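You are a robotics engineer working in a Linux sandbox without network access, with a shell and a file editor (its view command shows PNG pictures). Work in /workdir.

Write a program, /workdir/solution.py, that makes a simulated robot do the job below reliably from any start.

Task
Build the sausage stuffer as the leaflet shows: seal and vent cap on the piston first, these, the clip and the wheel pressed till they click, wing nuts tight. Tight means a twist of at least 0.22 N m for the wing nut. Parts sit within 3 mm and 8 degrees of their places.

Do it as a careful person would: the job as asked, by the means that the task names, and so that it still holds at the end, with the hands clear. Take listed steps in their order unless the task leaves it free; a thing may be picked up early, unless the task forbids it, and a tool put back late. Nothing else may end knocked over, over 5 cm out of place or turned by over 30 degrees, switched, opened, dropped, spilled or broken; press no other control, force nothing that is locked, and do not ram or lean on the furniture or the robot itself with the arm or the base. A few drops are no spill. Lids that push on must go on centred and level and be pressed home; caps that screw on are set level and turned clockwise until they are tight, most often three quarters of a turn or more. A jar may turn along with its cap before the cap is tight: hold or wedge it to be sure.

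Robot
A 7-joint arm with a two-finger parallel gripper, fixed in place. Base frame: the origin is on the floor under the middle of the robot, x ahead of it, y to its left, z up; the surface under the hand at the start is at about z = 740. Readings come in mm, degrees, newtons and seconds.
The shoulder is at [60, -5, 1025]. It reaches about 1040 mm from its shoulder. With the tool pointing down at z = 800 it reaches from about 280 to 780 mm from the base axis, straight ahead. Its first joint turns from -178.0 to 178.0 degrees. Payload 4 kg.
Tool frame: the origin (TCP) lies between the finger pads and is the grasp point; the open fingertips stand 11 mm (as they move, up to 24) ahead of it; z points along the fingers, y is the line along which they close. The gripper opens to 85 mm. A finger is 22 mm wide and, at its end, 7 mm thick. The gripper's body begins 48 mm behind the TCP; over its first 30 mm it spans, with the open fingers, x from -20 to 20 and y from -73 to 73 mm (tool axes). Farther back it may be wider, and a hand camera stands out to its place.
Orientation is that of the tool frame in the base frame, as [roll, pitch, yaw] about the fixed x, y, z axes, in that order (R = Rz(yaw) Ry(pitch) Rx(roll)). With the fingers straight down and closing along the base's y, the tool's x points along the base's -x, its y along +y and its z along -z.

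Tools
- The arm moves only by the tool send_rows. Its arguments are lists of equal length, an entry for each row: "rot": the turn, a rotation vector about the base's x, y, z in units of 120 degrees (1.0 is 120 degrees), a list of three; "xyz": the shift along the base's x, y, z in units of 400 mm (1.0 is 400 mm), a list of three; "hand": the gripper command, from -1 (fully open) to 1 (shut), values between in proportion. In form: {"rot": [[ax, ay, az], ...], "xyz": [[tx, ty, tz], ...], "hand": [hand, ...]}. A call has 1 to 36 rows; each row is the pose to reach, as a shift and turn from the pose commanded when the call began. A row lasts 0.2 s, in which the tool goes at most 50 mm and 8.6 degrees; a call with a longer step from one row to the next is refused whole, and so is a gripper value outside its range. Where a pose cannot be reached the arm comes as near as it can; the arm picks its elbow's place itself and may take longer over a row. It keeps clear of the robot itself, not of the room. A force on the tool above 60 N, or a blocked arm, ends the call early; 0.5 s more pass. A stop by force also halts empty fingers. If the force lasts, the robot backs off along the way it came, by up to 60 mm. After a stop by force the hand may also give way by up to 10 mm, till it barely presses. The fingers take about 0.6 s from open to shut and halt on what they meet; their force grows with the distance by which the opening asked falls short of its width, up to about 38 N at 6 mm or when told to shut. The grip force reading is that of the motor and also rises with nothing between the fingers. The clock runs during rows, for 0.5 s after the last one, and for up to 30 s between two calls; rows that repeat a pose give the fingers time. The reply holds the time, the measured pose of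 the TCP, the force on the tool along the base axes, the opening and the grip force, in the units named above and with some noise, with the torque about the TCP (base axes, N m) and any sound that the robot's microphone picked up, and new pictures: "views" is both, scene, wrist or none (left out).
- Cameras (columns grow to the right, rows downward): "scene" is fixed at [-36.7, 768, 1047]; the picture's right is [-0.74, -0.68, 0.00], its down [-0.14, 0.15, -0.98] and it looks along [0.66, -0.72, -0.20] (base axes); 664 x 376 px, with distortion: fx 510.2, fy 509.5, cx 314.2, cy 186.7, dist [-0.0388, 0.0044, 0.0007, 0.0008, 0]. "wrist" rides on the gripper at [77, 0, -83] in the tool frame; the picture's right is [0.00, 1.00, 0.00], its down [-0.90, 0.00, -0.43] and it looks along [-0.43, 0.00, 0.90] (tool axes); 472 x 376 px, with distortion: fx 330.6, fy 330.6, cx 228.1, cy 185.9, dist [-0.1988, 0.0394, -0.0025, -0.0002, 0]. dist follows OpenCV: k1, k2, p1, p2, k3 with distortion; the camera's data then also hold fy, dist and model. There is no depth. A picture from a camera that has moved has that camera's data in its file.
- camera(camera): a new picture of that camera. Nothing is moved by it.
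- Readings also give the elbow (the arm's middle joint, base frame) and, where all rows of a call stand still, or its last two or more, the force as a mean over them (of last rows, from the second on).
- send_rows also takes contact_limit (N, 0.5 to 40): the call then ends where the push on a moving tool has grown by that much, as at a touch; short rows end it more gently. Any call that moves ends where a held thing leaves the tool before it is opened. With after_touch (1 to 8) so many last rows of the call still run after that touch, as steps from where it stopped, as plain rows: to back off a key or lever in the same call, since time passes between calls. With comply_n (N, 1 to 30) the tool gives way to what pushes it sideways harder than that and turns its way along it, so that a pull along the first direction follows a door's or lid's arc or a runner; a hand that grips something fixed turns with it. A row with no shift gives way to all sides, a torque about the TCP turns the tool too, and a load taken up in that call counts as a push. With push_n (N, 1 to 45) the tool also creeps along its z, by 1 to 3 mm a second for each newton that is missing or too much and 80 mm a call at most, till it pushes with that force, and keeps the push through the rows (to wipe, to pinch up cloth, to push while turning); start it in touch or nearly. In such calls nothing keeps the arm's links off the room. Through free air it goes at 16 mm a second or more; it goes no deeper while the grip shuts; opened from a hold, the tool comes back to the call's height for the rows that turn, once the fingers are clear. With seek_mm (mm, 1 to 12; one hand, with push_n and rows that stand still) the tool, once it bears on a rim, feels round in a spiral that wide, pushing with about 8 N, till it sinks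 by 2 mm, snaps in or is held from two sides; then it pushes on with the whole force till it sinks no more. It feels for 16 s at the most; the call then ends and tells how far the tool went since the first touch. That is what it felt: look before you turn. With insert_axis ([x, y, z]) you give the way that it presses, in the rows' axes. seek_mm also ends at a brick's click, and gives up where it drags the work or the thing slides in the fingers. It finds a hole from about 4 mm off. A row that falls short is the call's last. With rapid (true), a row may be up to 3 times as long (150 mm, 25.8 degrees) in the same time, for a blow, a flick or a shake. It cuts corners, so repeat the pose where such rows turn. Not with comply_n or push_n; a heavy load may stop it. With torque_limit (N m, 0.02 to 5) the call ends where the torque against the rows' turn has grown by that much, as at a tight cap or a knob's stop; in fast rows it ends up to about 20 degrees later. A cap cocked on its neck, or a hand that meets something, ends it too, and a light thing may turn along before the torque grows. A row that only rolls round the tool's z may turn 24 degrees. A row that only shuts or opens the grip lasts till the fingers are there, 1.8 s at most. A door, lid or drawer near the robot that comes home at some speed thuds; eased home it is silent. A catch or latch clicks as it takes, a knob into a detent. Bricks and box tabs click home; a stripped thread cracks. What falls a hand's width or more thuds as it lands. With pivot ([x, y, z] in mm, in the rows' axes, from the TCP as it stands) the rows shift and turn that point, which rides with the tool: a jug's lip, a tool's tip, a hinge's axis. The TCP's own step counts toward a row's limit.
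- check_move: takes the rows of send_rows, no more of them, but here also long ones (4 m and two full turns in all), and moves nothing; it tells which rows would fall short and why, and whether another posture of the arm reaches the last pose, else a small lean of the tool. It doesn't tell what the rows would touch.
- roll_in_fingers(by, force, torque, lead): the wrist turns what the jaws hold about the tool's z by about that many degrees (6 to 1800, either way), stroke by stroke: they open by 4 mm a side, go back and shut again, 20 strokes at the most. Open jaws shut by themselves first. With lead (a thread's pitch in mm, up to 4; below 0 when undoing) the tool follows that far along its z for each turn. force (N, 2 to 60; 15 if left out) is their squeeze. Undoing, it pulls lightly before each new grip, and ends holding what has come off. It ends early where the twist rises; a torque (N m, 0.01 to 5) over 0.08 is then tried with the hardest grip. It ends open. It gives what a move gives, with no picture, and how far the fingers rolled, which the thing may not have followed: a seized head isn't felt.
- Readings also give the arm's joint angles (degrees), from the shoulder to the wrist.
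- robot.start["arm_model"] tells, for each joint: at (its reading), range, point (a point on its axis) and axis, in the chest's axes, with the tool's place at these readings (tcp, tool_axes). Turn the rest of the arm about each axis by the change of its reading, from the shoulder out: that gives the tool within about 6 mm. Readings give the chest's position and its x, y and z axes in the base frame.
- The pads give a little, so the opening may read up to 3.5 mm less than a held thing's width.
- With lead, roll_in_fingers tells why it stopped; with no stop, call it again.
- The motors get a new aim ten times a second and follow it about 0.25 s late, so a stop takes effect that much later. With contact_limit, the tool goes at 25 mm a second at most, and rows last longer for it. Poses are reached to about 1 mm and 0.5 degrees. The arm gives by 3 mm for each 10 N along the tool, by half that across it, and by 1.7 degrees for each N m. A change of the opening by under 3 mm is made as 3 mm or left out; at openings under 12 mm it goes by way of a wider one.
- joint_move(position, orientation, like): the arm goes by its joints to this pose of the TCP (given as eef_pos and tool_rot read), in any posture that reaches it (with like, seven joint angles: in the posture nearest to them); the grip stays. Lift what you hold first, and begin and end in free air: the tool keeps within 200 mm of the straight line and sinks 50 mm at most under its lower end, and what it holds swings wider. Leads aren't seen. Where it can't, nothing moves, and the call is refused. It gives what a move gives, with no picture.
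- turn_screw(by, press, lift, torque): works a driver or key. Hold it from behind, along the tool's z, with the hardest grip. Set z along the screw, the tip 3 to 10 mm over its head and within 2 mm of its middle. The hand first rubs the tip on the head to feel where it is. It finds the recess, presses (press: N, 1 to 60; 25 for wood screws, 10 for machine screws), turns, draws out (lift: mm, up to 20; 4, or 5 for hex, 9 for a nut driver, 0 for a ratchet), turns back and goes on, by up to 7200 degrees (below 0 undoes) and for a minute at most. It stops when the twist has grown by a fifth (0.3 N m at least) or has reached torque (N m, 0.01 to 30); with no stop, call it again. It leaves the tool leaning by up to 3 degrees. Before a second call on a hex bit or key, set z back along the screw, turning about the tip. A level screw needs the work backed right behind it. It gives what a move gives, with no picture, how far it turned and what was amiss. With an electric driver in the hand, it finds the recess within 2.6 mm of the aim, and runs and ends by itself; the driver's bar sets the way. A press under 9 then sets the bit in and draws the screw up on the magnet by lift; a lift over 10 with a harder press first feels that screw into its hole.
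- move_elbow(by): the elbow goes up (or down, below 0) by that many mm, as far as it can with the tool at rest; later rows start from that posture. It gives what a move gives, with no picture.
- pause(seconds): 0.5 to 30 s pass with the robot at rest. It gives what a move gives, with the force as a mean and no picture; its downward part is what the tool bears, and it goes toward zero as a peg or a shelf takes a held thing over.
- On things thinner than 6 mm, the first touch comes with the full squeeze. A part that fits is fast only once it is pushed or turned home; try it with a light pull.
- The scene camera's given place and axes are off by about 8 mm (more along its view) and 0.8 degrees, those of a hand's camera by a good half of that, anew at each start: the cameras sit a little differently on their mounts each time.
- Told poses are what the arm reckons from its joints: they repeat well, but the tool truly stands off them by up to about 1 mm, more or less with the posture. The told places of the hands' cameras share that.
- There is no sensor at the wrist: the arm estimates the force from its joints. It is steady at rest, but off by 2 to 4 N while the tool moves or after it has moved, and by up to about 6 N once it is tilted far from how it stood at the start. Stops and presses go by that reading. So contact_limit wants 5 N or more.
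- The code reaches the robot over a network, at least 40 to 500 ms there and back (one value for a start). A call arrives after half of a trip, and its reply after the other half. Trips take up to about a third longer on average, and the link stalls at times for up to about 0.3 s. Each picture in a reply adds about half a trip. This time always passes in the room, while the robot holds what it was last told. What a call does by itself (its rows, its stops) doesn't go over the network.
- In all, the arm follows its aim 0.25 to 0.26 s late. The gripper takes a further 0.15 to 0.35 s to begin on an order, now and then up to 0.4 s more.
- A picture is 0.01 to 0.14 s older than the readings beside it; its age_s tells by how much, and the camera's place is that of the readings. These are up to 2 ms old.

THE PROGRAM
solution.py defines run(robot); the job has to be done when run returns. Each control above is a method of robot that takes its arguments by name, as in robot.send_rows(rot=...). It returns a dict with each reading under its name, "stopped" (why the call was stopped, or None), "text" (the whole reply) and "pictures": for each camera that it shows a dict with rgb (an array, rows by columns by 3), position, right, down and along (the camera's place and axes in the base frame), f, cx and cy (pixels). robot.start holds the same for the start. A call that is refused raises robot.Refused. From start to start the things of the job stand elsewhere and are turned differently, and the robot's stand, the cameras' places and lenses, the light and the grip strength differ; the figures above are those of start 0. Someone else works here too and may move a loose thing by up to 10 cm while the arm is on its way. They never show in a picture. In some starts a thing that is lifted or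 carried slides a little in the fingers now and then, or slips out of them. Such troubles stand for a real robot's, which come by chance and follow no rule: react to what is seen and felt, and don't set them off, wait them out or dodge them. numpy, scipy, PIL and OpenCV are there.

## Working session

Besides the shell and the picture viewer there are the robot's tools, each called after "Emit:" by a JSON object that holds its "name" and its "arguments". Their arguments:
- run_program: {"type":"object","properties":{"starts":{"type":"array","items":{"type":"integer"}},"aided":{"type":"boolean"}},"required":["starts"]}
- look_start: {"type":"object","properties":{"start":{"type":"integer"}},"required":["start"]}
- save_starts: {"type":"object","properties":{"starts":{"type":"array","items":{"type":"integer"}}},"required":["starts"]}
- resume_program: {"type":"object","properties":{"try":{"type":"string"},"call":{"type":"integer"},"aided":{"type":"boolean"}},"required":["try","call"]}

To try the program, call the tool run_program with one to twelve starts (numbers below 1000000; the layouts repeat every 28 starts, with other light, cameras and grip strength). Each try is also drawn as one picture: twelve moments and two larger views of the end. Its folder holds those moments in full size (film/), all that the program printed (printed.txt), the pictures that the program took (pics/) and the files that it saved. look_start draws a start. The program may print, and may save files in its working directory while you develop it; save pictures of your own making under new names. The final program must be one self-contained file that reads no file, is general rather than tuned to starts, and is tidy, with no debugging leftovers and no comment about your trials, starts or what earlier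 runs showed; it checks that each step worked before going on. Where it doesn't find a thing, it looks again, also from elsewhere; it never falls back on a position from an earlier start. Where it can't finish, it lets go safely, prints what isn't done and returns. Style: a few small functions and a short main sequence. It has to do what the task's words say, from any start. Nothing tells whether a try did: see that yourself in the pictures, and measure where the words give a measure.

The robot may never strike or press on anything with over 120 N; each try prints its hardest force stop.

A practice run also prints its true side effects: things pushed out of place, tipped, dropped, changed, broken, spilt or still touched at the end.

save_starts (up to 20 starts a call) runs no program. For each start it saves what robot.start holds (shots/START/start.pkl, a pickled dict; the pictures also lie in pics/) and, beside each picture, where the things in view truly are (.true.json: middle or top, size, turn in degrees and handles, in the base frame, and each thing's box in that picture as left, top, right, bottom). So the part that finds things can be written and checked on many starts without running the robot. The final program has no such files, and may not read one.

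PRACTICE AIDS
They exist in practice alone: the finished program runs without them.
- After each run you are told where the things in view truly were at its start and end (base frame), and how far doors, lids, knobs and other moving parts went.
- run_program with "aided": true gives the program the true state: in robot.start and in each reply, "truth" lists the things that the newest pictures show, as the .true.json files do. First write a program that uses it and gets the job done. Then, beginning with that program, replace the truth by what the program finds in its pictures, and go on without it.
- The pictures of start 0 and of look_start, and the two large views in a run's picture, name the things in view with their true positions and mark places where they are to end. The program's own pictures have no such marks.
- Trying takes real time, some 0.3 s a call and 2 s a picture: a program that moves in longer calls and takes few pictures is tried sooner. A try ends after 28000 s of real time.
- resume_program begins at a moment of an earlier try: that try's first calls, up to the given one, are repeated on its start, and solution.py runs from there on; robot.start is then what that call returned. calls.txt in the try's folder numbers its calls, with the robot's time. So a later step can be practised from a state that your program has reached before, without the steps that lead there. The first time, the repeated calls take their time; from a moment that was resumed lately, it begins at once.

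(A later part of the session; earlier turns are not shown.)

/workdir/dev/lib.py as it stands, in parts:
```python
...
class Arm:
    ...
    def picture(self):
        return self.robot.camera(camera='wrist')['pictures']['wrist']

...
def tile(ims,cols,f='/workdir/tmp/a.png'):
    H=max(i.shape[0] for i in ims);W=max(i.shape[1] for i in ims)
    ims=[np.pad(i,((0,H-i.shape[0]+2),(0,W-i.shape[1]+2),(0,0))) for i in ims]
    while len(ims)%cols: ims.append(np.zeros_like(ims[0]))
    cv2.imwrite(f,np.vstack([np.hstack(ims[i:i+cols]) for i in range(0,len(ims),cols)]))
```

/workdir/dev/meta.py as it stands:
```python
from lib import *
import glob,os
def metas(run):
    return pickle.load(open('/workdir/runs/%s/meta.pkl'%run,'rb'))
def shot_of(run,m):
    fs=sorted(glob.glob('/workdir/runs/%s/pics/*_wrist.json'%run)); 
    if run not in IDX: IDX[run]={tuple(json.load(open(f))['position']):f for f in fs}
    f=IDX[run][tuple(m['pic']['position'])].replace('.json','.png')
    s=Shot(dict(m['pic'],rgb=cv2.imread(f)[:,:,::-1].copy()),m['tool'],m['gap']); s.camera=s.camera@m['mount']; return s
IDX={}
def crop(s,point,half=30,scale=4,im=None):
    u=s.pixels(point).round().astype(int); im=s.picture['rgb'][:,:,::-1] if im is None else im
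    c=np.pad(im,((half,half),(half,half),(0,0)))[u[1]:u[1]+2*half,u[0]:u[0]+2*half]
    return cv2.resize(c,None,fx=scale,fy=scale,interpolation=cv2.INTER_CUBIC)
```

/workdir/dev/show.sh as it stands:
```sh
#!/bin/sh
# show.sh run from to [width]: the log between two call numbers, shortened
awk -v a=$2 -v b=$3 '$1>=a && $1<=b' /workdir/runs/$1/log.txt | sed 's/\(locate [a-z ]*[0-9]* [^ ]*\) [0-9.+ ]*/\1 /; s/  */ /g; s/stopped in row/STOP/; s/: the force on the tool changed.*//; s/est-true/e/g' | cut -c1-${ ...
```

Emit:
{"name": "run_program", "arguments": {"starts": [1,2,4,5,8,10,13,15,19,22,25,26], "aided": true}}

```text
start 1: the program ran to its end; ended at 1380 s after 603 calls; force stops 0; side effects: none; picture: runs/045_start1/film.png
truly, at the start (base frame, mm): stuffer stand middle [688.0, 218.0, 824.0], turned -69.0 degrees; stuffer barrel middle [750.0, 424.0, 797.0], turned 149.0 degrees; stuffing nozzle middle [506.0, 274.0, 751.0], turned -87.0 degrees; stuffer piston middle [718.0, 34.0, 822.0], turned -149.0 degrees; stuffer crosshead middle [532.0, 83.0, 751.0], turned -153.0 degrees; nozzle clip middle [464.0, 339.0, 748.0], turned -99.0 degrees; piston seal middle [587.0, 456.0, 745.0], turned 134.0 degrees; vent cap middle [780.0, -46.0, 746.0], turned 12.0 degrees; wing nut middle [478.0, 147.0, 750.0], turned -74.0 degrees; wing nut middle [436.0, -52.0, 750.0], turned -23.0 degrees; hand wheel middle [604.0, -2.0, 752.0], turned 9.0 degrees
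truly, at the end (base frame, mm): stuffer stand middle [648.0, 203.0, 824.0], turned -69.0 degrees; stuffer barrel middle [707.0, -260.0, 808.0], turned -21.0 degrees; stuffing nozzle middle [506.0, 274.0, 751.0], turned -87.0 degrees; stuffer piston middle [719.0, 31.0, 822.0], turned -149.0 degrees; stuffer crosshead middle [532.0, 83.0, 751.0], turned -153.0 degrees; nozzle clip middle [464.0, 339.0, 748.0], turned -99.0 degrees; piston seal middle [719.0, 31.0, 754.0], turned 103.0 degrees; vent cap middle [702.0, 21.0, 768.0], turned -62.0 degrees; wing nut middle [478.0, 147.0, 750.0], turned -74.0 degrees; wing nut middle [436.0, -52.0, 750.0], turned -23.0 degrees; hand wheel middle [604.0, -2.0, 752.0], turned 9.0 degrees; orange sprouting tier middle [715.0, -273.0, 761.0], turned 9.0 degrees; yellow sprouting tier middle [537.0, -240.0, 761.0], turned 61.0 degrees; siphon cap middle [559.0, -378.0, 751.0], turned -89.0 degrees; sprouter catch bowl middle [685.0, -436.0, 765.0], turned -89.0 degrees; leaflet middle [934.0, -432.0, 873.0], turned -89.0 degrees
FAILED barrel 442 ['the barrel cannot be gripped', 'the barrel cannot be gripped', 'the barrel cannot be gripped', 'the barrel cannot be gripped']
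find 51; seal 131; vent cap 239; stand 21

start 2: the program ran to its end; ended at 2538 s after 1375 calls; force stops 0; side effects: stuffer clip on the floor; picture: runs/045_start2/film.png
truly, at the start (base frame, mm): stuffer stand middle [570.0, 229.0, 824.0], turned -89.0 degrees; stuffer barrel middle [622.0, 481.0, 797.0], turned -168.0 degrees; stuffing nozzle middle [434.0, 298.0, 751.0], turned -60.0 degrees; stuffer piston middle [665.0, -61.0, 822.0], turned -70.0 degrees; stuffer crosshead middle [477.0, 75.0, 751.0], turned 160.0 degrees; nozzle clip middle [345.0, 500.0, 748.0], turned 170.0 degrees; piston seal middle [463.0, 414.0, 745.0], turned 154.0 degrees; vent cap middle [352.0, 52.0, 746.0], turned 95.0 degrees; wing nut middle [395.0, -58.0, 750.0], turned 76.0 degrees; wing nut middle [341.0, 221.0, 750.0], turned -134.0 degrees; hand wheel middle [550.0, -95.0, 752.0], turned 28.0 degrees; yellow sprouting tier middle [431.0, -205.0, 761.0], turned 61.0 degrees; orange sprouting tier middle [606.0, -229.0, 761.0], turned 11.0 degrees; siphon cap middle [453.0, -343.0, 751.0], turned -89.0 degrees; wooden lid knob middle [383.0, -359.0, 754.0], turned -89.0 degrees; sprouter catch bowl middle [579.0, -401.0, 765.0], turned -89.0 degrees
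truly, at the end (base frame, mm): stuffer stand middle [570.0, 229.0, 824.0], turned -89.0 degrees; stuffer barrel middle [575.0, 229.0, 811.0], turned -89.0 degrees; stuffing nozzle middle [492.0, 228.0, 771.0], turned -89.0 degrees; stuffer piston middle [439.0, 425.0, 761.0], turned -171.0 degrees; stuffer crosshead middle [477.0, 75.0, 751.0], turned 160.0 degrees; piston seal middle [422.0, 489.0, 775.0], turned 10.0 degrees; wing nut middle [395.0, -58.0, 750.0], turned 76.0 degrees; wing nut middle [341.0, 221.0, 750.0], turned -135.0 degrees; hand wheel middle [550.0, -95.0, 752.0], turned 28.0 degrees; orange sprouting tier middle [606.0, -229.0, 761.0], turned 11.0 degrees; leaflet middle [827.0, -397.0, 873.0], turned -89.0 degrees; sprouter catch bowl middle [579.0, -401.0, 765.0], turned -89.0 degrees; yellow sprouting tier middle [431.0, -205.0, 761.0], turned 61.0 degrees; siphon cap middle [454.0, -403.0, 751.0], turned -89.0 degrees
FAILED clip 983 ['the clip is nowhere to be seen', 'the clip is nowhere to be seen', 'the clip is nowhere to be seen', 'the clip is nowhere to be seen']
FAILED piston 1133 ['the piston is nowhere to be seen', 'the piston is nowhere to be seen', 'the piston is nowhere to be seen', 'the piston is nowhere to be seen']
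find 48; seal 138['it slipped out of the fingers']; vent cap 365; stand 0; barrel 205; nozzle 227['it slipped out of the fingers', 'it does not go in']

start 4: the program ran to its end; ended at 4178 s after 2084 calls; force stops 0; side effects: none; picture: runs/045_start4/film.png
truly, at the start (base frame, mm): stuffer stand middle [537.0, 257.0, 824.0], turned -85.0 degrees; stuffer barrel middle [559.0, 513.0, 797.0], turned -140.0 degrees; stuffing nozzle middle [395.0, 337.0, 751.0], turned -88.0 degrees; stuffer piston middle [469.0, 30.0, 822.0], turned 25.0 degrees; stuffer crosshead middle [371.0, 69.0, 751.0], turned -119.0 degrees; nozzle clip middle [363.0, 397.0, 748.0], turned 48.0 degrees; piston seal middle [481.0, 440.0, 745.0], turned 13.0 degrees; vent cap middle [630.0, 77.0, 746.0], turned -150.0 degrees; wing nut middle [312.0, 507.0, 750.0], turned 105.0 degrees; wing nut middle [303.0, 237.0, 750.0], turned 54.0 degrees; hand wheel middle [320.0, -68.0, 752.0], turned 98.0 degrees; yellow sprouting tier middle [395.0, -169.0, 761.0], turned 61.0 degrees; orange sprouting tier middle [571.0, -194.0, 761.0], turned 11.0 degrees; siphon cap middle [417.0, -308.0, 751.0], turned -89.0 degrees; wooden lid knob middle [348.0, -324.0, 754.0], turned -89.0 degrees; siphon cap middle [418.0, -368.0, 751.0], turned -89.0 degrees
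truly, at the end (base frame, mm): stuffer stand middle [537.0, 257.0, 824.0], turned -85.0 degrees; stuffer barrel middle [550.0, 254.0, 812.0], turned -140.0 degrees; stuffing nozzle middle [459.0, 250.0, 771.0], turned 159.0 degrees; stuffer piston middle [447.0, 126.0, 761.0], turned -1.0 degrees; stuffer crosshead middle [371.0, 69.0, 751.0], turned -119.0 degrees; nozzle clip middle [403.0, 324.0, 748.0], turned -178.0 degrees; piston seal middle [505.0, 94.0, 775.0], turned 60.0 degrees; vent cap middle [498.0, 100.0, 753.0], turned 157.0 degrees; wing nut middle [312.0, 507.0, 750.0], turned 105.0 degrees; wing nut middle [303.0, 237.0, 750.0], turned 54.0 degrees; hand wheel middle [320.0, -68.0, 752.0], turned 98.0 degrees; leaflet middle [783.0, 268.0, 873.0], turned -89.0 degrees
FAILED clip 1712 ['the stand is nowhere to be seen', 'the stand is nowhere to be seen', 'the stand is nowhere to be seen', 'the stand is nowhere to be seen']
FAILED piston 1896 ['the stand is nowhere to be seen', 'the stand is nowhere to be seen', 'the stand is nowhere to be seen', 'the stand is nowhere to be seen']
find 50; seal 161; vent cap 450['the vent cap is not where it was']; stand 0; barrel 925['the barrel keeps lying the wrong way', 'the hand met something']; nozzle 126

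start 5: the program ran to its end; ended at 704 s after 360 calls; force stops 0; side effects: stuffer seal on the floor; picture: runs/045_start5/film.png
truly, at the start (base frame, mm): stuffer stand middle [642.0, 224.0, 824.0], turned -64.0 degrees; stuffer barrel middle [673.0, 435.0, 797.0], turned -150.0 degrees; stuffing nozzle middle [521.0, 303.0, 751.0], turned -57.0 degrees; stuffer piston middle [569.0, 49.0, 822.0], turned 44.0 degrees; stuffer crosshead middle [485.0, 107.0, 751.0], turned 30.0 degrees; nozzle clip middle [440.0, 414.0, 748.0], turned -132.0 degrees; piston seal middle [531.0, 453.0, 745.0], turned 34.0 degrees; vent cap middle [451.0, -5.0, 746.0], turned -66.0 degrees; wing nut middle [486.0, 398.0, 750.0], turned 131.0 degrees; wing nut middle [445.0, 225.0, 750.0], turned 84.0 degrees; hand wheel middle [661.0, -24.0, 752.0], turned 133.0 degrees
truly, at the end (base frame, mm): stuffer stand middle [642.0, 224.0, 824.0], turned -64.0 degrees; stuffer barrel middle [673.0, 435.0, 797.0], turned -150.0 degrees; stuffing nozzle middle [521.0, 303.0, 751.0], turned -57.0 degrees; stuffer piston middle [569.0, 49.0, 822.0], turned 44.0 degrees; stuffer crosshead middle [485.0, 107.0, 751.0], turned 30.0 degrees; nozzle clip middle [440.0, 414.0, 748.0], turned -132.0 degrees; vent cap middle [451.0, -5.0, 746.0], turned -66.0 degrees; wing nut middle [486.0, 398.0, 750.0], turned 131.0 degrees; wing nut middle [445.0, 225.0, 750.0], turned 84.0 degrees; hand wheel middle [661.0, -24.0, 752.0], turned 133.0 degrees; orange sprouting tier middle [677.0, -229.0, 761.0], turned 11.0 degrees; yellow sprouting tier middle [502.0, -204.0, 761.0], turned 61.0 degrees; leaflet middle [898.0, -397.0, 873.0], turned -89.0 degrees; sprouter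 catch bowl middle [649.0, -401.0, 765.0], turned -89.0 degrees
FAILED seal 50 ['the seal is nowhere to be seen', 'the seal is nowhere to be seen', 'the seal is nowhere to be seen', 'the seal is nowhere to be seen']
find 50

start 8: the program ran to its end; ended at 2468 s after 1094 calls; force stops 0; side effects: none; picture: runs/045_start8/film.png
truly, at the start (base frame, mm): stuffer stand middle [577.0, 356.0, 824.0], turned -100.0 degrees; stuffer barrel middle [566.0, 596.0, 797.0], turned 3.0 degrees; stuffing nozzle middle [426.0, 408.0, 751.0], turned -65.0 degrees; stuffer piston middle [415.0, 105.0, 822.0], turned 55.0 degrees; stuffer crosshead middle [660.0, 160.0, 751.0], turned 144.0 degrees; nozzle clip middle [394.0, 502.0, 748.0], turned -42.0 degrees; piston seal middle [408.0, 260.0, 745.0], turned -86.0 degrees; vent cap middle [336.0, 62.0, 746.0], turned -162.0 degrees; wing nut middle [369.0, 357.0, 750.0], turned -83.0 degrees; wing nut middle [483.0, 187.0, 750.0], turned 43.0 degrees; hand wheel middle [564.0, 123.0, 752.0], turned -141.0 degrees
truly, at the end (base frame, mm): stuffer stand middle [562.0, 348.0, 824.0], turned -97.0 degrees; stuffer barrel middle [561.0, 352.0, 817.0], turned -106.0 degrees; stuffing nozzle middle [426.0, 408.0, 751.0], turned -65.0 degrees; stuffer piston middle [647.0, 43.0, 822.0], turned 162.0 degrees; stuffer crosshead middle [660.0, 160.0, 751.0], turned 144.0 degrees; nozzle clip middle [394.0, 502.0, 748.0], turned -42.0 degrees; piston seal middle [647.0, 43.0, 754.0], turned -1.0 degrees; vent cap middle [629.0, 49.0, 768.0], turned 156.0 degrees; wing nut middle [369.0, 357.0, 750.0], turned -83.0 degrees; wing nut middle [483.0, 187.0, 750.0], turned 43.0 degrees; hand wheel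 middle [564.0, 123.0, 752.0], turned -141.0 degrees; leaflet middle [827.0, -256.0, 873.0], turned -89.0 degrees; sprouter catch bowl middle [579.0, -259.0, 765.0], turned -89.0 degrees; orange sprouting tier middle [606.0, -87.0, 761.0], turned 11.0 degrees; green sprouting tier middle [611.0, -431.0, 761.0], turned -9.0 degrees; siphon cap middle [453.0, -201.0, 751.0], turned -89.0 degrees
FAILED barrel 794 ['the barrel is nowhere to be seen', 'the barrel is nowhere to be seen', 'the barrel is nowhere to be seen', 'the barrel is nowhere to be seen']
find 50; seal 145; vent cap 579; stand 20

start 10: the program ran to its end; ended at 622 s after 343 calls; force stops 0; side effects: stuffer seal on the floor; picture: runs/045_start10/film.png
truly, at the start (base frame, mm): stuffer stand middle [657.0, 251.0, 824.0], turned -84.0 degrees; stuffer barrel middle [710.0, 470.0, 797.0], turned -72.0 degrees; stuffing nozzle middle [484.0, 321.0, 751.0], turned -79.0 degrees; stuffer piston middle [714.0, 71.0, 822.0], turned -134.0 degrees; stuffer crosshead middle [548.0, 16.0, 751.0], turned -141.0 degrees; nozzle clip middle [432.0, 258.0, 748.0], turned -86.0 degrees; piston seal middle [575.0, 512.0, 745.0], turned -41.0 degrees; vent cap middle [443.0, 390.0, 746.0], turned 145.0 degrees; wing nut middle [507.0, 206.0, 750.0], turned 122.0 degrees; wing nut middle [567.0, 405.0, 750.0], turned 36.0 degrees; hand wheel middle [777.0, -6.0, 752.0], turned 95.0 degrees
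truly, at the end (base frame, mm): stuffer stand middle [657.0, 251.0, 824.0], turned -84.0 degrees; stuffer barrel middle [710.0, 470.0, 797.0], turned -72.0 degrees; stuffing nozzle middle [484.0, 321.0, 751.0], turned -79.0 degrees; stuffer piston middle [714.0, 71.0, 822.0], turned -134.0 degrees; stuffer crosshead middle [548.0, 16.0, 751.0], turned -141.0 degrees; nozzle clip middle [432.0, 258.0, 748.0], turned -86.0 degrees; vent cap middle [443.0, 390.0, 746.0], turned 145.0 degrees; wing nut middle [507.0, 206.0, 750.0], turned 122.0 degrees; wing nut middle [567.0, 405.0, 750.0], turned 36.0 degrees; hand wheel middle [777.0, -6.0, 752.0], turned 95.0 degrees; orange sprouting tier middle [712.0, -193.0, 761.0], turned 11.0 degrees; yellow sprouting tier middle [537.0, -169.0, 761.0], turned 61.0 degrees; sprouter catch bowl middle [685.0, -365.0, 765.0], turned -89.0 degrees; leaflet middle [933.0, -362.0, 873.0], turned -89.0 degrees; siphon cap middle [560.0, -367.0, 751.0], turned -89.0 degrees; wooden lid knob middle [489.0, -323.0, 754.0], turned -89.0 degrees
FAILED seal 49 ['the seal is nowhere to be seen', 'the seal is nowhere to be seen', 'the seal is nowhere to be seen', 'the seal is nowhere to be seen']
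find 49

start 13: the program ran to its end; ended at 3079 s after 1439 calls; force stops 0; side effects: stuffer nozzle on the floor; picture: runs/045_start13/film.png
truly, at the start (base frame, mm): stuffer stand middle [676.0, 335.0, 824.0], turned -89.0 degrees; stuffer barrel middle [475.0, 519.0, 797.0], turned 113.0 degrees; stuffing nozzle middle [574.0, 465.0, 751.0], turned -85.0 degrees; stuffer piston middle [623.0, 49.0, 822.0], turned 27.0 degrees; stuffer crosshead middle [563.0, 187.0, 751.0], turned 176.0 degrees; nozzle clip middle [492.0, 409.0, 748.0], turned -102.0 degrees; piston seal middle [632.0, 588.0, 745.0], turned -40.0 degrees; vent cap middle [454.0, 286.0, 746.0], turned -75.0 degrees; wing nut middle [496.0, 319.0, 750.0], turned 117.0 degrees; wing nut middle [505.0, 84.0, 750.0], turned -17.0 degrees; hand wheel middle [719.0, 119.0, 752.0], turned -30.0 degrees; yellow sprouting tier middle [537.0, -98.0, 761.0], turned 61.0 degrees; orange sprouting tier middle [712.0, -123.0, 761.0], turned 11.0 degrees
truly, at the end (base frame, mm): stuffer stand middle [605.0, 299.0, 824.0], turned -84.0 degrees; stuffer barrel middle [609.0, 299.0, 811.0], turned -85.0 degrees; stuffer piston middle [492.0, 22.0, 761.0], turned -17.0 degrees; stuffer crosshead middle [519.0, 558.0, 751.0], turned -135.0 degrees; nozzle clip middle [558.0, 294.0, 788.0], turned -84.0 degrees; piston seal middle [539.0, -25.0, 775.0], turned 59.0 degrees; vent cap middle [534.0, -17.0, 753.0], turned -143.0 degrees; wing nut middle [496.0, 320.0, 750.0], turned 116.0 degrees; wing nut middle [485.0, 19.0, 750.0], turned -42.0 degrees; hand wheel middle [719.0, 119.0, 752.0], turned -30.0 degrees; sprouter catch bowl middle [685.0, -295.0, 765.0], turned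 -89.0 degrees; siphon cap middle [560.0, -297.0, 751.0], turned -89.0 degrees; siphon cap middle [559.0, -237.0, 751.0], turned -89.0 degrees; siphon cap middle [561.0, -357.0, 751.0], turned -89.0 degrees; orange sprouting tier middle [712.0, -123.0, 761.0], turned 11.0 degrees; leaflet middle [933.0, -291.0, 873.0], turned -89.0 degrees
FAILED nozzle 909 ['the nozzle is nowhere to be seen', 'the nozzle is nowhere to be seen', 'the nozzle is nowhere to be seen', 'the nozzle is nowhere to be seen']
FAILED piston 1270 ['the piston is nowhere to be seen', 'the piston is nowhere to be seen', 'the piston is nowhere to be seen', 'the piston is nowhere to be seen']
find 49; seal 134; vent cap 482; stand 71; barrel 173; clip 213

start 15: the program ran to its end; ended at 2484 s after 1185 calls; force stops 0; side effects: none; picture: runs/045_start15/film.png
truly, at the start (base frame, mm): stuffer stand middle [570.0, 371.0, 824.0], turned -89.0 degrees; stuffer barrel middle [588.0, 599.0, 797.0], turned 68.0 degrees; stuffing nozzle middle [415.0, 453.0, 751.0], turned -85.0 degrees; stuffer piston middle [596.0, 190.0, 822.0], turned -141.0 degrees; stuffer crosshead middle [436.0, 157.0, 751.0], turned 171.0 degrees; nozzle clip middle [350.0, 602.0, 748.0], turned -72.0 degrees; piston seal middle [450.0, 629.0, 745.0], turned -60.0 degrees; vent cap middle [521.0, 108.0, 746.0], turned 135.0 degrees; wing nut middle [377.0, 535.0, 750.0], turned -171.0 degrees; wing nut middle [457.0, 259.0, 750.0], turned 141.0 degrees; hand wheel middle [633.0, 88.0, 752.0], turned -150.0 degrees; yellow sprouting tier middle [431.0, -63.0, 761.0], turned 61.0 degrees; orange sprouting tier middle [606.0, -87.0, 761.0], turned 11.0 degrees; siphon cap middle [453.0, -201.0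, 751.0], turned -89.0 degrees; wooden lid knob middle [383.0, -217.0, 754.0], turned -89.0 degrees; siphon cap middle [454.0, -261.0, 751.0], turned -89.0 degrees
truly, at the end (base frame, mm): stuffer stand middle [559.0, 363.0, 824.0], turned -88.0 degrees; stuffer barrel middle [514.0, 41.0, 798.0], turned 142.0 degrees; stuffing nozzle middle [415.0, 453.0, 751.0], turned -85.0 degrees; stuffer piston middle [596.0, 190.0, 822.0], turned -141.0 degrees; stuffer crosshead middle [435.0, 154.0, 751.0], turned 169.0 degrees; nozzle clip middle [426.0, 567.0, 748.0], turned -71.0 degrees; piston seal middle [596.0, 190.0, 754.0], turned -138.0 degrees; vent cap middle [581.0, 178.0, 768.0], turned 159.0 degrees; wing nut middle [377.0, 535.0, 750.0], turned -171.0 degrees; wing nut middle [440.0, 247.0, 747.0], turned 62.0 degrees; hand wheel middle [633.0, 88.0, 752.0], turned -150.0 degrees; leaflet middle [827.0, -256.0, 873.0], turned -89.0 degrees; sprouter catch bowl middle [579.0, -259.0, 765.0], turned -89.0 degrees; orange sprouting tier middle [606.0, -87.0, 761.0], turned 11.0 degrees; green sprouting tier middle [611.0, -431.0, 761.0], turned -9.0 degrees; siphon cap middle [453.0, -201.0, 751.0], turned -89.0 degrees
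FAILED barrel 839 ['the barrel is nowhere to be seen', 'the barrel is nowhere to be seen', 'the barrel is nowhere to be seen', 'the barrel is nowhere to be seen']
find 52; seal 152; vent cap 611['the vent cap is nowhere to be seen', 'the vent cap is nowhere to be seen', 'the hand met something']; stand 24

start 19: the program ran to its end; ended at 814 s after 323 calls; force stops 0; side effects: none; picture: runs/045_start19/film.png
truly, at the start (base frame, mm): stuffer stand middle [612.0, 243.0, 824.0], turned -80.0 degrees; stuffer barrel middle [644.0, 521.0, 797.0], turned 70.0 degrees; stuffing nozzle middle [425.0, 356.0, 751.0], turned -121.0 degrees; stuffer piston middle [582.0, 32.0, 822.0], turned -58.0 degrees; stuffer crosshead middle [407.0, 85.0, 751.0], turned 110.0 degrees; nozzle clip middle [413.0, 516.0, 748.0], turned -163.0 degrees; piston seal middle [519.0, 418.0, 745.0], turned 92.0 degrees; vent cap middle [545.0, 106.0, 746.0], turned -85.0 degrees; wing nut middle [376.0, 463.0, 750.0], turned -37.0 degrees; wing nut middle [411.0, 190.0, 750.0], turned -71.0 degrees; hand wheel middle [396.0, -51.0, 752.0], turned -16.0 degrees; yellow sprouting tier middle [466.0, -169.0, 761.0], turned 61.0 degrees
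truly, at the end (base frame, mm): stuffer stand middle [612.0, 243.0, 824.0], turned -80.0 degrees; stuffer barrel middle [644.0, 521.0, 797.0], turned 70.0 degrees; stuffing nozzle middle [425.0, 356.0, 751.0], turned -121.0 degrees; stuffer piston middle [582.0, 32.0, 822.0], turned -58.0 degrees; stuffer crosshead middle [407.0, 85.0, 751.0], turned 110.0 degrees; nozzle clip middle [413.0, 516.0, 748.0], turned -163.0 degrees; piston seal middle [646.0, 280.0, 769.0], turned -138.0 degrees; vent cap middle [545.0, 106.0, 746.0], turned -85.0 degrees; wing nut middle [376.0, 463.0, 750.0], turned -37.0 degrees; wing nut middle [411.0, 190.0, 750.0], turned -71.0 degrees; hand wheel middle [396.0, -51.0, 752.0], turned -16.0 degrees; leaflet middle [853.0, 268.0, 873.0], turned -89.0 degrees
FAILED seal 50 ['the seal cannot be gripped', 'the seal cannot be gripped', 'the seal cannot be gripped', 'the seal cannot be gripped']
find 50

start 22: the program ran to its end; ended at 2103 s after 936 calls; force stops 0; side effects: stuffer barrel on the floor; stuffer vent on the floor; picture: runs/045_start22/film.png
truly, at the start (base frame, mm): stuffer stand middle [590.0, 256.0, 824.0], turned -88.0 degrees; stuffer barrel middle [649.0, 497.0, 797.0], turned 78.0 degrees; stuffing nozzle middle [469.0, 364.0, 751.0], turned -81.0 degrees; stuffer piston middle [647.0, 105.0, 822.0], turned -149.0 degrees; stuffer crosshead middle [572.0, 12.0, 751.0], turned 126.0 degrees; nozzle clip middle [500.0, 450.0, 748.0], turned -48.0 degrees; piston seal middle [416.0, 516.0, 745.0], turned -3.0 degrees; vent cap middle [500.0, 102.0, 746.0], turned 38.0 degrees; wing nut middle [371.0, 193.0, 750.0], turned -144.0 degrees; wing nut middle [464.0, 131.0, 750.0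], turned 8.0 degrees; hand wheel middle [391.0, -23.0, 752.0], turned -20.0 degrees; yellow sprouting tier middle [466.0, -169.0, 761.0], turned 61.0 degrees; orange sprouting tier middle [641.0, -194.0, 761.0], turned 11.0 degrees; siphon cap middle [488.0, -308.0, 751.0], turned -89.0 degrees; wooden lid knob middle [418.0, -324.0, 754.0], turned -89.0 degrees
truly, at the end (base frame, mm): stuffer stand middle [590.0, 256.0, 824.0], turned -88.0 degrees; stuffing nozzle middle [469.0, 364.0, 751.0], turned -81.0 degrees; stuffer piston middle [649.0, 100.0, 822.0], turned -150.0 degrees; stuffer crosshead middle [572.0, 12.0, 751.0], turned 126.0 degrees; nozzle clip middle [500.0, 450.0, 748.0], turned -48.0 degrees; piston seal middle [649.0, 100.0, 754.0], turned -48.0 degrees; wing nut middle [371.0, 193.0, 750.0], turned -144.0 degrees; wing nut middle [464.0, 131.0, 750.0], turned 8.0 degrees; hand wheel middle [391.0, -23.0, 752.0], turned -20.0 degrees; leaflet middle [863.0, -362.0, 873.0], turned -89.0 degrees; orange sprouting tier middle [641.0, -194.0, 761.0], turned 11.0 degrees; sprouter catch bowl middle [614.0, -366.0, 765.0], turned -89.0 degrees; siphon cap middle [488.0, -308.0, 751.0], turned -89.0 degrees; siphon cap middle [489.0, -368.0, 751.0], turned -89.0 degrees; yellow sprouting tier middle [466.0, -169.0, 761.0], turned 61.0 degrees; siphon cap middle [490.0, -428.0, 751.0], turned -89.0 degrees
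FAILED vent cap 178 ['the vent cap is not where it was', 'the vent cap is nowhere to be seen', 'the vent cap is nowhere to be seen', 'the vent cap is nowhere to be seen']
FAILED barrel 588 ['it slipped out of the fingers', 'it slipped out of the fingers', 'the barrel cannot be gripped', 'the barrel is nowhere to be seen']
find 50; seal 128; stand 0

start 25: the program ran to its end; ended at 674 s after 355 calls; force stops 0; side effects: none; picture: runs/045_start25/film.png
truly, at the start (base frame, mm): stuffer stand middle [712.0, 229.0, 824.0], turned -89.0 degrees; stuffer barrel middle [778.0, 442.0, 797.0], turned -58.0 degrees; stuffing nozzle middle [569.0, 324.0, 751.0], turned -97.0 degrees; stuffer piston middle [518.0, 187.0, 822.0], turned -28.0 degrees; stuffer crosshead middle [579.0, 55.0, 751.0], turned 46.0 degrees; nozzle clip middle [496.0, 491.0, 748.0], turned 93.0 degrees; piston seal middle [620.0, 460.0, 745.0], turned 74.0 degrees; vent cap middle [499.0, 362.0, 746.0], turned 167.0 degrees; wing nut middle [671.0, 377.0, 750.0], turned -116.0 degrees; wing nut middle [459.0, 33.0, 750.0], turned 51.0 degrees; hand wheel middle [772.0, -58.0, 752.0], turned 46.0 degrees
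truly, at the end (base frame, mm): stuffer stand middle [712.0, 229.0, 824.0], turned -89.0 degrees; stuffer barrel middle [778.0, 442.0, 797.0], turned -58.0 degrees; stuffing nozzle middle [571.0, 327.0, 751.0], turned -94.0 degrees; stuffer piston middle [510.0, 186.0, 822.0], turned -26.0 degrees; stuffer crosshead middle [579.0, 55.0, 751.0], turned 46.0 degrees; nozzle clip middle [496.0, 491.0, 748.0], turned 93.0 degrees; piston seal middle [511.0, 186.0, 754.0], turned -88.0 degrees; vent cap middle [499.0, 362.0, 746.0], turned 167.0 degrees; wing nut middle [671.0, 377.0, 750.0], turned -116.0 degrees; wing nut middle [459.0, 33.0, 750.0], turned 51.0 degrees; hand wheel middle [772.0, -58.0, 752.0], turned 46.0 degrees; yellow sprouting tier middle [572.0, -205.0, 761.0], turned 61.0 degrees; leaflet middle [960.0, 232.0, 873.0], turned -89.0 degrees
FAILED seal 49 ['it has not clicked', 'it has not clicked', 'it has not clicked', 'it has not clicked']
find 49

start 26: the program ran to its end; ended at 612 s after 345 calls; force stops 0; side effects: none; picture: runs/045_start26/film.png
truly, at the start (base frame, mm): stuffer stand middle [570.0, 300.0, 824.0], turned -89.0 degrees; stuffer barrel middle [591.0, 490.0, 797.0], turned -57.0 degrees; stuffing nozzle middle [427.0, 413.0, 751.0], turned -110.0 degrees; stuffer piston middle [598.0, 112.0, 822.0], turned -136.0 degrees; stuffer crosshead middle [480.0, 113.0, 751.0], turned -132.0 degrees; nozzle clip middle [361.0, 498.0, 748.0], turned 38.0 degrees; piston seal middle [501.0, 567.0, 745.0], turned -25.0 degrees; vent cap middle [576.0, 20.0, 746.0], turned -162.0 degrees; wing nut middle [363.0, 310.0, 750.0], turned 101.0 degrees; wing nut middle [359.0, 84.0, 750.0], turned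 71.0 degrees; hand wheel middle [706.0, 20.0, 752.0], turned 103.0 degrees
truly, at the end (base frame, mm): stuffer stand middle [570.0, 300.0, 824.0], turned -89.0 degrees; stuffer barrel middle [591.0, 490.0, 797.0], turned -57.0 degrees; stuffing nozzle middle [427.0, 413.0, 751.0], turned -110.0 degrees; stuffer piston middle [587.0, 109.0, 822.0], turned -133.0 degrees; stuffer crosshead middle [480.0, 113.0, 751.0], turned -132.0 degrees; nozzle clip middle [361.0, 498.0, 748.0], turned 38.0 degrees; piston seal middle [588.0, 108.0, 754.0], turned -11.0 degrees; vent cap middle [576.0, 20.0, 746.0], turned -162.0 degrees; wing nut middle [363.0, 310.0, 750.0], turned 101.0 degrees; wing nut middle [359.0, 84.0, 750.0], turned 71.0 degrees; hand wheel middle [706.0, 20.0, 752.0], turned 103.0 degrees; orange sprouting tier middle [606.0, -158.0, 761.0], turned 11.0 degrees; leaflet middle [818.0, 303.0, 873.0], turned -89.0 degrees; yellow sprouting tier middle [431.0, -134.0, 761.0], turned 61.0 degrees
FAILED seal 50 ['it has not clicked', 'it has not clicked', 'it has not clicked', 'it has not clicked']
find 50
```

```bash
cd /workdir; dev/show.sh 045_start25 49 240 170 | grep -v "^ *[0-9]* [0-9]* \(find\|right\|pick\|release\|take\)" | head -90
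```

```text
 49 105 calibrate [721.6 229.0 740.0 | 0.0 0.0 -89.2] (-0.4 -0.8 -0.1 -0.0 0.0 -0.0) m 0.66
 49 105 ===== seal
 49 105 mount seal 0
 49 105 fit seal
 49 105 fetch seal
 53 112 locate piston 0.77+0.78 [519.0 187.1 740.0 | 0.0 0.0 -4.1] e (1.0 0.1 0.0) yaw -4/-28 tilt 0
 65 134 align piston d (0.0 0.0 0.0 0.0 0.0 0.0) m 0.78 [519.0 187.1 740.0 | 0.0 0.0 -4.1] e (1.0 0.1 0.0) yaw -4/-28 tilt 0
 65 134 align piston d (-0.3 -0.2 0.0 0.0 0.0 0.0) m 0.64 [518.6 186.9 740.0 | 0.0 0.0 -4.1] e (0.6 -0.1 0.0) yaw -4/-28 tilt 0
 65 134 align piston d (-0.0 0.2 0.0 0.0 0.0 0.0) m 0.66 [518.9 187.3 740.0 | 0.0 0.0 -4.1] e (0.9 0.3 0.0) yaw -4/-28 tilt 0
 65 134 align piston d (0.0 0.0 0.0 0.0 0.0 -0.3) m 0.70 [519.0 187.2 740.0 | 0.0 0.0 -28.4] e (1.0 0.2 0.0) yaw -28/-28 tilt 0
 71 148 locate seal 0.83+0.72 [621.1 459.5 740.0 | 0.0 0.0 0.7] e (1.1 -0.5 -0.2) yaw 1/74 tilt 0
 77 160 align seal d (-0.3 0.4 0.0 0.0 0.0 0.6) m 0.82 [620.8 459.9 740.0 | 0.0 0.0 1.4] e (0.8 -0.1 -0.2) yaw 1/74 tilt 0
 86 171 TOOK gap 6.1 of 5.4 [589.8 474.9 766.0 | -179.8 -50.2 46.2] (0.6 0.0 -0.5 0.0 -0.2 -0.0)
 92 187 . [549.2 268.1 1033.1 | -155.9 -60.8 -20.2] F (-6.3 3.2 -0.2) Tz -0.62 gap 12.0 thud 
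 92 187 DROPPED seal 0.83 [549.2 268.1 1033.1 | -155.9 -60.8 -20.2]
 92 187 TROUBLE let go gap 12.0
 92 187 recover
 92 187 mount seal 1
 97 195 locate piston 0.76+0.79 [519.1 187.5 740.0 | 0.0 0.0 -2.4] e (1.1 0.5 0.0) yaw -2/-28 tilt 0
 109 217 align piston d (-0.0 0.0 0.0 0.0 0.0 0.0) m 0.79 [519.1 187.5 740.0 | 0.0 0.0 -2.4] e (1.1 0.5 0.0) yaw -2/-28 tilt 0
 109 217 align piston d (-0.6 -0.3 0.0 0.0 0.0 0.0) m 0.65 [518.5 187.1 740.0 | 0.0 0.0 -2.4] e (0.5 0.1 0.0) yaw -2/-28 tilt 0
 109 217 align piston d (-0.3 0.1 0.0 0.0 0.0 0.0) m 0.66 [518.8 187.5 740.0 | 0.0 0.0 -2.4] e (0.8 0.5 0.0) yaw -2/-28 tilt 0
 109 217 align piston d (0.0 0.0 0.0 0.0 0.0 1.5) m 0.70 [519.1 187.5 740.0 | 0.0 0.0 -30.9] e (1.1 0.5 0.0) yaw -31/-28 tilt 0
 109 217 fit seal
 109 217 fetch seal
 115 230 locate piston 0.78+0.78 [519.0 187.3 740.0 | 0.0 0.0 -3.0] e (1.0 0.3 0.0) yaw -3/-28 tilt 0
 127 252 align piston d (-0.0 -0.0 0.0 0.0 0.0 0.0) m 0.77 [519.0 187.2 740.0 | 0.0 0.0 -3.0] e (1.0 0.2 0.0) yaw -3/-28 tilt 0
 127 252 align piston d (-0.5 -0.2 0.0 0.0 0.0 0.0) m 0.64 [518.5 187.0 740.0 | 0.0 0.0 -3.0] e (0.5 0.0 0.0) yaw -3/-28 tilt 0
 127 252 align piston d (-0.2 -0.1 0.0 0.0 0.0 0.0) m 0.67 [518.8 187.2 740.0 | 0.0 0.0 -3.0] e (0.8 0.2 0.0) yaw -3/-28 tilt 0
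 127 252 align piston d (0.0 0.0 0.0 0.0 0.0 2.0) m 0.70 [519.0 187.3 740.0 | 0.0 0.0 -31.1] e (1.0 0.3 0.0) yaw -31/-28 tilt 0
 133 264 locate seal 0.17 NOT FOUND
 137 272 locate seal 0.12 NOT FOUND
 137 272 sweep -0.6179
 164 304 locate barrel 0.67+0.61 [784.0 445.5 740.0 | 0.0 0.0 -57.6] 
 164 304 locate piston 0.83+0.75 [518.7 187.3 740.0 | 0.0 0.0 -11.0] 
 164 304 locate crosshead 0.78+0.77 [579.6 55.1 740.0 | 0.0 0.0 45.6] 
 164 304 locate seal 0.94+0.81 [635.4 471.1 740.0 | 0.0 0.0 2.2] 
 164 304 locate wheel 0.87+0.69 [773.0 -57.8 740.0 | 0.0 0.0 131.9] 
 164 304 locate nozzle 0.74+0.77 [605.2 324.3 755.7 | 8.0 0.0 -94.2] 
 164 304 locate clip 0.85+0.56 [497.2 490.9 740.0 | 0.0 0.0 93.4] 
 164 304 locate vent cap 0.85+0.81 [491.9 363.7 746.3 | 168.6 -90.0 0.0] 
 164 304 locate wing nut0 0.66+0.70 [672.0 376.7 740.0 | 0.0 0.0 64.1] 
 164 304 locate wing nut1 0.53+0.31 NOT FOUND
 168 337 locate seal 0.85+0.68 [635.6 471.2 740.0 | 0.0 0.0 -3.3] e (0.6 0.2 -0.2) yaw -3/-33 tilt 180
 183 377 locate seal 0.86+0.65 [635.6 471.0 740.0 | 0.0 0.0 -2.8] e (0.6 -0.0 -0.2) yaw -3/-33 tilt 180
 190 394 align seal d (0.0 0.1 0.0 0.0 0.0 1.8) m 0.71 [635.6 471.1 740.0 | 0.0 0.0 -1.0] e (0.6 0.1 -0.2) yaw -1/-33 tilt 180
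 194 402 TOOK gap 6.1 of 5.4 [605.4 487.1 766.9 | -179.7 -50.1 44.2] (0.0 -0.0 0.2 -0.0 -0.1 0.0)
 194 402 insert seal [0.0 0.0 9.0 | 0.0 0.0 -45.0]
 200 413 align seal d (-0.7 -0.5 0.3 -0.9 -2.0 -0.2) m 0.57 [517.6 187.4 919.1 | 1.1 -1.9 -56.4] e (0.4 -0.5 -0.2) yaw -56/-90 tilt 179
 200 413 SIGHT seal px 2.5 old e (1.3 -0.1 -0.5) yaw -56/-90 tilt 179 fit e (1.1 -0.7 -0.5) yaw -56/-90 tilt 179
 200 413 align piston d (-0.4 0.4 0.0 0.0 0.0 0.0) m 0.62 [518.3 187.7 740.0 | 0.0 0.0 -11.0] e (0.3 0.7 0.0) yaw -11/-28 tilt 0
 202 415 align seal d (-0.8 -0.2 1.5 -0.3 -0.1 -0.1) m 0.51 [518.9 186.9 774.7 | 0.1 -0.1 -55.7] e (0.8 -0.1 0.4) yaw -56/-90 tilt 179
 202 415 SIGHT seal px 2.2 old e (1.7 0.1 -1.1) yaw -56/-90 tilt 179 fit e (1.6 -0.3 -1.1) yaw -56/-90 tilt 179
 202 415 align piston d (0.6 -0.5 0.0 0.0 0.0 0.7) m 0.71 [518.9 187.2 740.0 | 0.0 0.0 -10.2] e (0.9 0.2 0.0) yaw -10/-28 tilt 0
 205 418 lower 21.5
 206 422 . [514.5 221.9 783.6 | 179.9 -50.5 -10.2] F (-3.9 3.1 1.4) Tz -0.24 gap 6.1 STOP 12
 206 422 bear 3 (-4.9 2.7 0.1)
 207 423 . [514.7 221.9 783.5 | 179.9 -50.6 -10.2] F (-3.5 3.0 3.3) Tz -0.23 gap 6.1 
 207 423 IN seal (0.3 -0.1 7.6 -0.2 -0.5 -0.0)
 210 427 confirm seal [0.0 0.0 9.0 | 0.0 0.0 -45.0]
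 211 427 align seal d (0.4 -0.1 -8.5 0.0 -0.1 -0.4) m 0.67 [519.3 187.1 749.0 | 0.0 -0.0 -55.7] e (0.3 0.1 -0.2) yaw -56/-89 tilt 180
 211 427 -> 1
 211 427 tamp seal
 216 434 align piston d (-0.3 -0.7 0.0 0.0 0.0 -0.1) m 0.55 [518.6 186.5 740.0 | 0.0 0.0 -10.3] e (0.6 -0.5 0.0) yaw -10/-28 tilt 0
 223 441 lower 13
 224 444 . [509.7 190.3 778.8 | 180.0 -56.0 -25.3] F (-4.4 1.6 1.6) Tz 0.19 gap 59.7 STOP 7
 224 444 bear 34 (-3.0 2.5 -1.0)
 225 445 . [510.2 190.1 778.6 | -179.4 -56.2 -25.9] F (-5.7 3.2 8.4) Tz 0.05 gap 59.7 
 226 446 . [510.2 190.3 778.4 | -179.5 -56.6 -25.9] F (-7.0 2.5 15.5) Tz 0.06 gap 60.0 
 227 448 . [510.1 190.4 778.3 | -179.4 -57.0 -26.0] F (-5.9 2.0 22.2) Tz 0.08 gap 60.0 
 228 449 . [510.3 190.5 778.1 | -179.4 -57.3 -26.1] F (-7.8 2.0 29.6) Tz 0.15 gap 60.0 
 229 450 . [510.3 190.5 778.0 | -179.3 -57.5 -26.2] F (-7.2 2.5 33.1) Tz -0.05 gap 60.4 
 230 451 . [506.2 189.3 795.4 | 180.0 -54.7 -25.1] F (-3.8 2.8 -1.2) Tz -0.27 gap 58.3 STOP 2: the held thing left the tool; th 
 231 452 TROUBLE it has not clicked gap 58.3
 231 452 recover
 233 456 mount seal 2
 239 466 locate piston 0.78+0.66 [517.1 186.7 740.0 | 0.0 0.0 -3.3] e (1.1 0.7 0.0) yaw -3/-28 tilt 0
```

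```bash
cd /workdir; for f in runs/0[0-3]*/log.txt; do awk -v f=$f '/=====/{step=$4" "$5" "$6" "$7} / take /{p=$4" "$5} /TROUBLE it slipped/{print f, $1, step, "|", p, "|", last} {if($3==".")last=$4" "$5" "$6" "$(NF-8)" "$(NF-7)}' $f; done | cut -c1-140; ls -d runs/0[0-3]* | wc -l;  grep -l "is built\|Not done" runs/0[0-3]*/printed.txt | wc -l
```

```text
runs/025_start2/log.txt 262 fit the vent cap | vent cap | [403.7 374.1 803.9 row 6:
runs/027_start12/log.txt 220 fit the vent cap | vent cap | [639.1 118.6 802.8 row 1:
runs/027_start5/log.txt 146 fit the seal cpu | seal grip(5) | [500.9 467.2 896.4 row 4:
runs/029_start16/log.txt 314 fit the barrel cpu | barrel grip(78) | [644.0 76.5 1046.8 row 7:
runs/029_start5/log.txt 213 fit the vent cap | piston grip(12) | [565.7 49.9 1013.4 row 4:
runs/033_start18/log.txt 564 fit the crosshead cpu | crosshead grip(28) | [405.1 175.2 886.0 row 4:
runs/033_start18/log.txt 860 fit the wheel cpu | wheel grip(56) | [506.3 120.9 981.0 held thing
runs/033_start20/log.txt 418 fit the nozzle cpu | nozzle grip(18) | [504.1 272.4 912.2 row 5:
runs/033_start21/log.txt 627 fit the piston cpu | piston grip(12) | [673.3 138.5 1094.0 held thing
runs/033_start21/log.txt 743 fit the wing nut | wing nut0 | [446.6 277.6 886.2 row 4:
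runs/033_start22/log.txt 505 fit the crosshead cpu | crosshead grip(28) | [572.3 11.1 869.7 row 4:
runs/033_start22/log.txt 532 fit the crosshead cpu | crosshead grip(28) | [568.3 8.6 894.9 row 4:
runs/033_start22/log.txt 667 fit the wing nut | wing nut1 | [370.5 192.4 877.3 row 4:
runs/033_start25/log.txt 84 fit the seal cpu | seal grip(5) | [590.4 475.1 919.6 row 5:
runs/033_start5/log.txt 442 fit the crosshead cpu | crosshead grip(28) | [484.7 106.2 929.2 row 5:
runs/039_start18/log.txt 796 fit the wing nut | wing nut1 | [574.1 177.9 978.8 held thing
runs/039_start2/log.txt 160 fit the vent cap | piston grip(12) | [661.6 -59.8 1095.3 row 7:
runs/039_start21/log.txt 396 fit the nozzle cpu | nozzle grip(18) | [499.8 336.5 978.4 held thing
runs/039_start22/log.txt 666 fit the barrel cpu | barrel grip(78) | [725.8 -36.0 1047.2 row 7:
runs/039_start25/log.txt 574 fit the nozzle cpu | nozzle grip(18) | [571.7 277.0 980.7 held thing
116
46
```

```bash
cd /workdir/dev; export OMP_NUM_THREADS=1 OPENBLAS_NUM_THREADS=1; cat > t19.py <<'E'
from meta import *
ims=[]
for run,ns in (('045_start25',(71,77,168,173,178,183,190)),):
    for m in metas(run):
        if 71<=m['n']<=77 or 168<=m['n']<=190:
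            t=[t for t in m['truth'] if t['name']=='piston seal'][0]; print(m['n'],t)
            s=shot_of(run,m); ims.append(crop(s,np.array(t['centre']),95,2))
tile(ims,4)
E
python3 t19.py | cut -c1-200
```

```text
71 {'name': 'piston seal', 'centre': [620.0, 460.0, 745.0], 'size': [71.0, 71.0, 10.0], 'yaw': 74.0, 'tilt': 0, 'foot_top_z': [740.0, 749.0]}
77 {'name': 'piston seal', 'centre': [620.0, 460.0, 745.0], 'size': [71.0, 71.0, 10.0], 'yaw': 74.0, 'tilt': 0, 'foot_top_z': [740.0, 749.0]}
168 {'name': 'piston seal', 'centre': [635.0, 471.0, 745.0], 'size': [71.0, 71.0, 10.0], 'yaw': -33.0, 'tilt': 180, 'foot_top_z': [740.0, 750.0]}
173 {'name': 'piston seal', 'centre': [635.0, 471.0, 745.0], 'size': [71.0, 71.0, 10.0], 'yaw': -33.0, 'tilt': 180, 'foot_top_z': [740.0, 750.0]}
179 {'name': 'piston seal', 'centre': [635.0, 471.0, 745.0], 'size': [71.0, 71.0, 10.0], 'yaw': -33.0, 'tilt': 180, 'foot_top_z': [740.0, 750.0]}
183 {'name': 'piston seal', 'centre': [635.0, 471.0, 745.0], 'size': [71.0, 71.0, 10.0], 'yaw': -33.0, 'tilt': 180, 'foot_top_z': [740.0, 750.0]}
190 {'name': 'piston seal', 'centre': [635.0, 471.0, 745.0], 'size': [71.0, 71.0, 10.0], 'yaw': -33.0, 'tilt': 180, 'foot_top_z': [740.0, 750.0]}
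```

View /workdir/tmp/a.png

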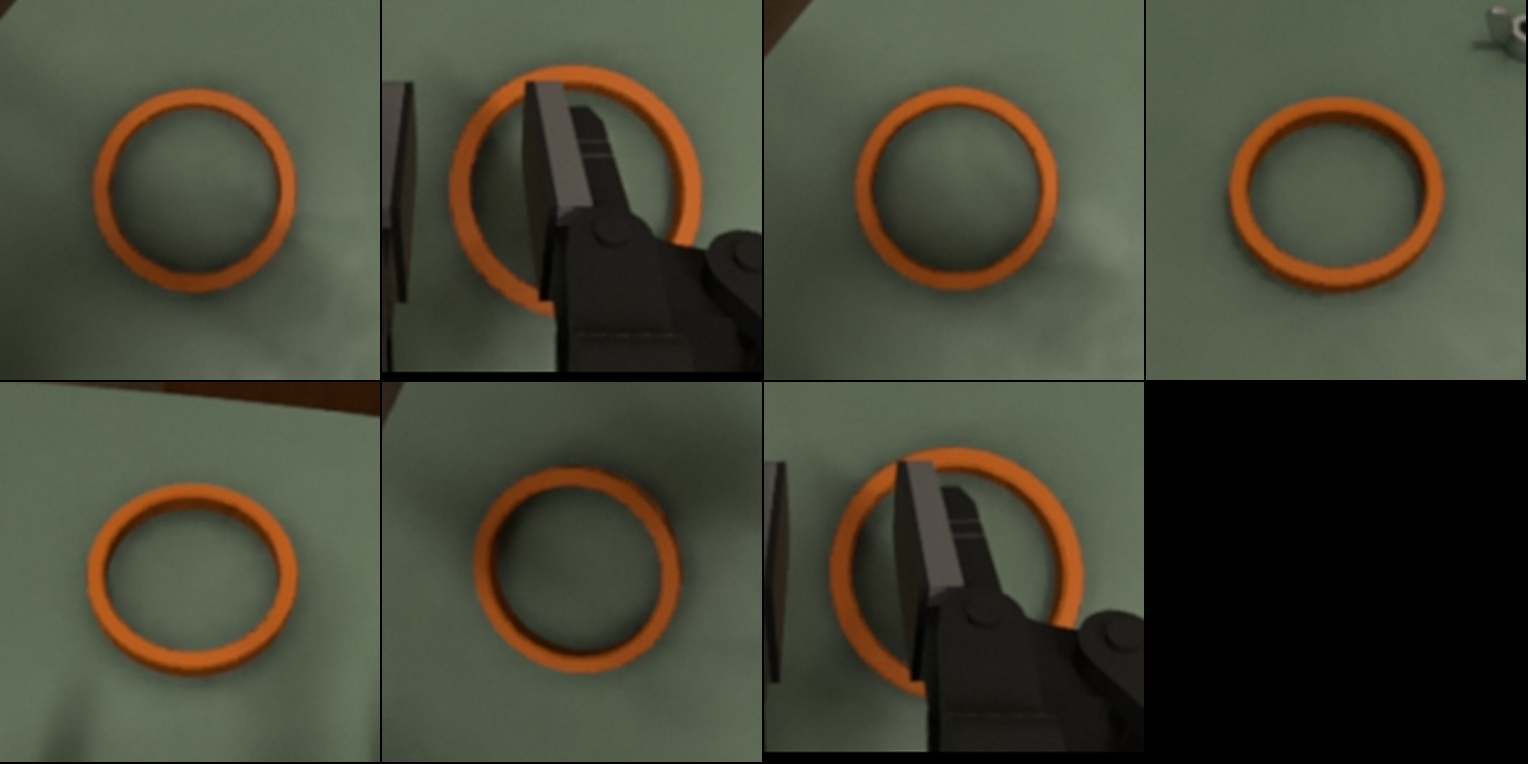

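```bash
cd /workdir; for s in 2 13; do grep -A14 "DROPPED piston" runs/045_start$s/log.txt | grep "piston\|stand" | cut -c1-250; done; cd dev; cat > t20.py <<'E'
from meta import *
ims=[]
for run,n0 in (('045_start2',1160),('045_start13',1295)):
    k=0
    for m in metas(run):
        t=[t for t in m['truth'] if t['name']=='stuffer piston']
        if m['n']>n0 and t and t[0]['tilt']>30 and k<3:
            s=shot_of(run,m); print(m['n'],t[0]); ims.append(s.picture['rgb'][:,:,::-1]); k+=1
tile(ims,3)
E
python3 t20.py
```

```text
1168   2188   DROPPED piston 0.00 [405.8 412.5 1115.0 | 180.0 -15.3 35.3]
1168   2188 mount piston 1
1168   2188  right stand
1168   2188   find stand
1172   2193    locate stand 0.70+0.35 0.70+0.62 0.43+0.14 0.41+0.20 [579.4 230.5 740.0 | 0.0 0.0 -89.3] est-true (0.1 1.4 1.6) yaw -89/-89 tilt 0
1172   2193  fit piston
1172   2193   fetch piston
1172   2193    right piston
1172   2193     find piston
1175   2198      locate piston 0.74+0.17 0.31 0.29 0.38 0.35 0.34 NOT FOUND
1179   2202      locate piston 0.61+0.26 0.29 0.28 0.39 0.37 0.35 NOT FOUND
1207   2236      locate piston 0.48+0.23 0.43+0.40 0.38 0.38 0.37 0.34 NOT FOUND
1307   2853   DROPPED piston 0.61 [614.7 251.3 1100.2 | -179.1 -8.5 16.5]
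1307   2853 mount piston 1
1307   2853  right stand
1307   2853   find stand
1312   2861    locate stand 0.53+0.35 0.53+0.55 0.43+0.18 0.42+0.09 [613.7 299.4 740.0 | 0.0 0.0 -83.8] est-true (-0.6 -0.6 1.6) yaw -84/-84 tilt 0
1312   2861  fit piston
1312   2861   fetch piston
1312   2861    right piston
1312   2861     find piston
1315   2865      locate piston 0.12 0.12 0.12 0.12 0.12 0.12 NOT FOUND
1319   2870      locate piston 0.12 0.12 0.12 0.12 0.12 0.12 NOT FOUND
1346   2906      locate piston 0.46+0.25 0.35 0.29 0.35 0.34 0.31 NOT FOUND
1172 {'name': 'stuffer piston', 'centre': [529.0, 374.0, 761.0], 'size': [70.0, 70.0, 164.0], 'yaw': -115.0, 'tilt': 102, 'foot_top_z': [698.0, 824.0]}
1175 {'name': 'stuffer piston', 'centre': [529.0, 374.0, 761.0], 'size': [70.0, 70.0, 164.0], 'yaw': -115.0, 'tilt': 102, 'foot_top_z': [698.0, 824.0]}
1179 {'name': 'stuffer piston', 'centre': [529.0, 374.0, 761.0], 'size': [70.0, 70.0, 164.0], 'yaw': -115.0, 'tilt': 102, 'foot_top_z': [698.0, 824.0]}
1312 {'name': 'stuffer piston', 'centre': [492.0, 22.0, 761.0], 'size': [70.0, 70.0, 164.0], 'yaw': -17.0, 'tilt': 102, 'foot_top_z': [706.0, 816.0]}
1315 {'name': 'stuffer piston', 'centre': [492.0, 22.0, 761.0], 'size': [70.0, 70.0, 164.0], 'yaw': -17.0, 'tilt': 102, 'foot_top_z': [706.0, 816.0]}
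1319 {'name': 'stuffer piston', 'centre': [492.0, 22.0, 761.0], 'size': [70.0, 70.0, 164.0], 'yaw': -17.0, 'tilt': 102, 'foot_top_z': [706.0, 816.0]}
```

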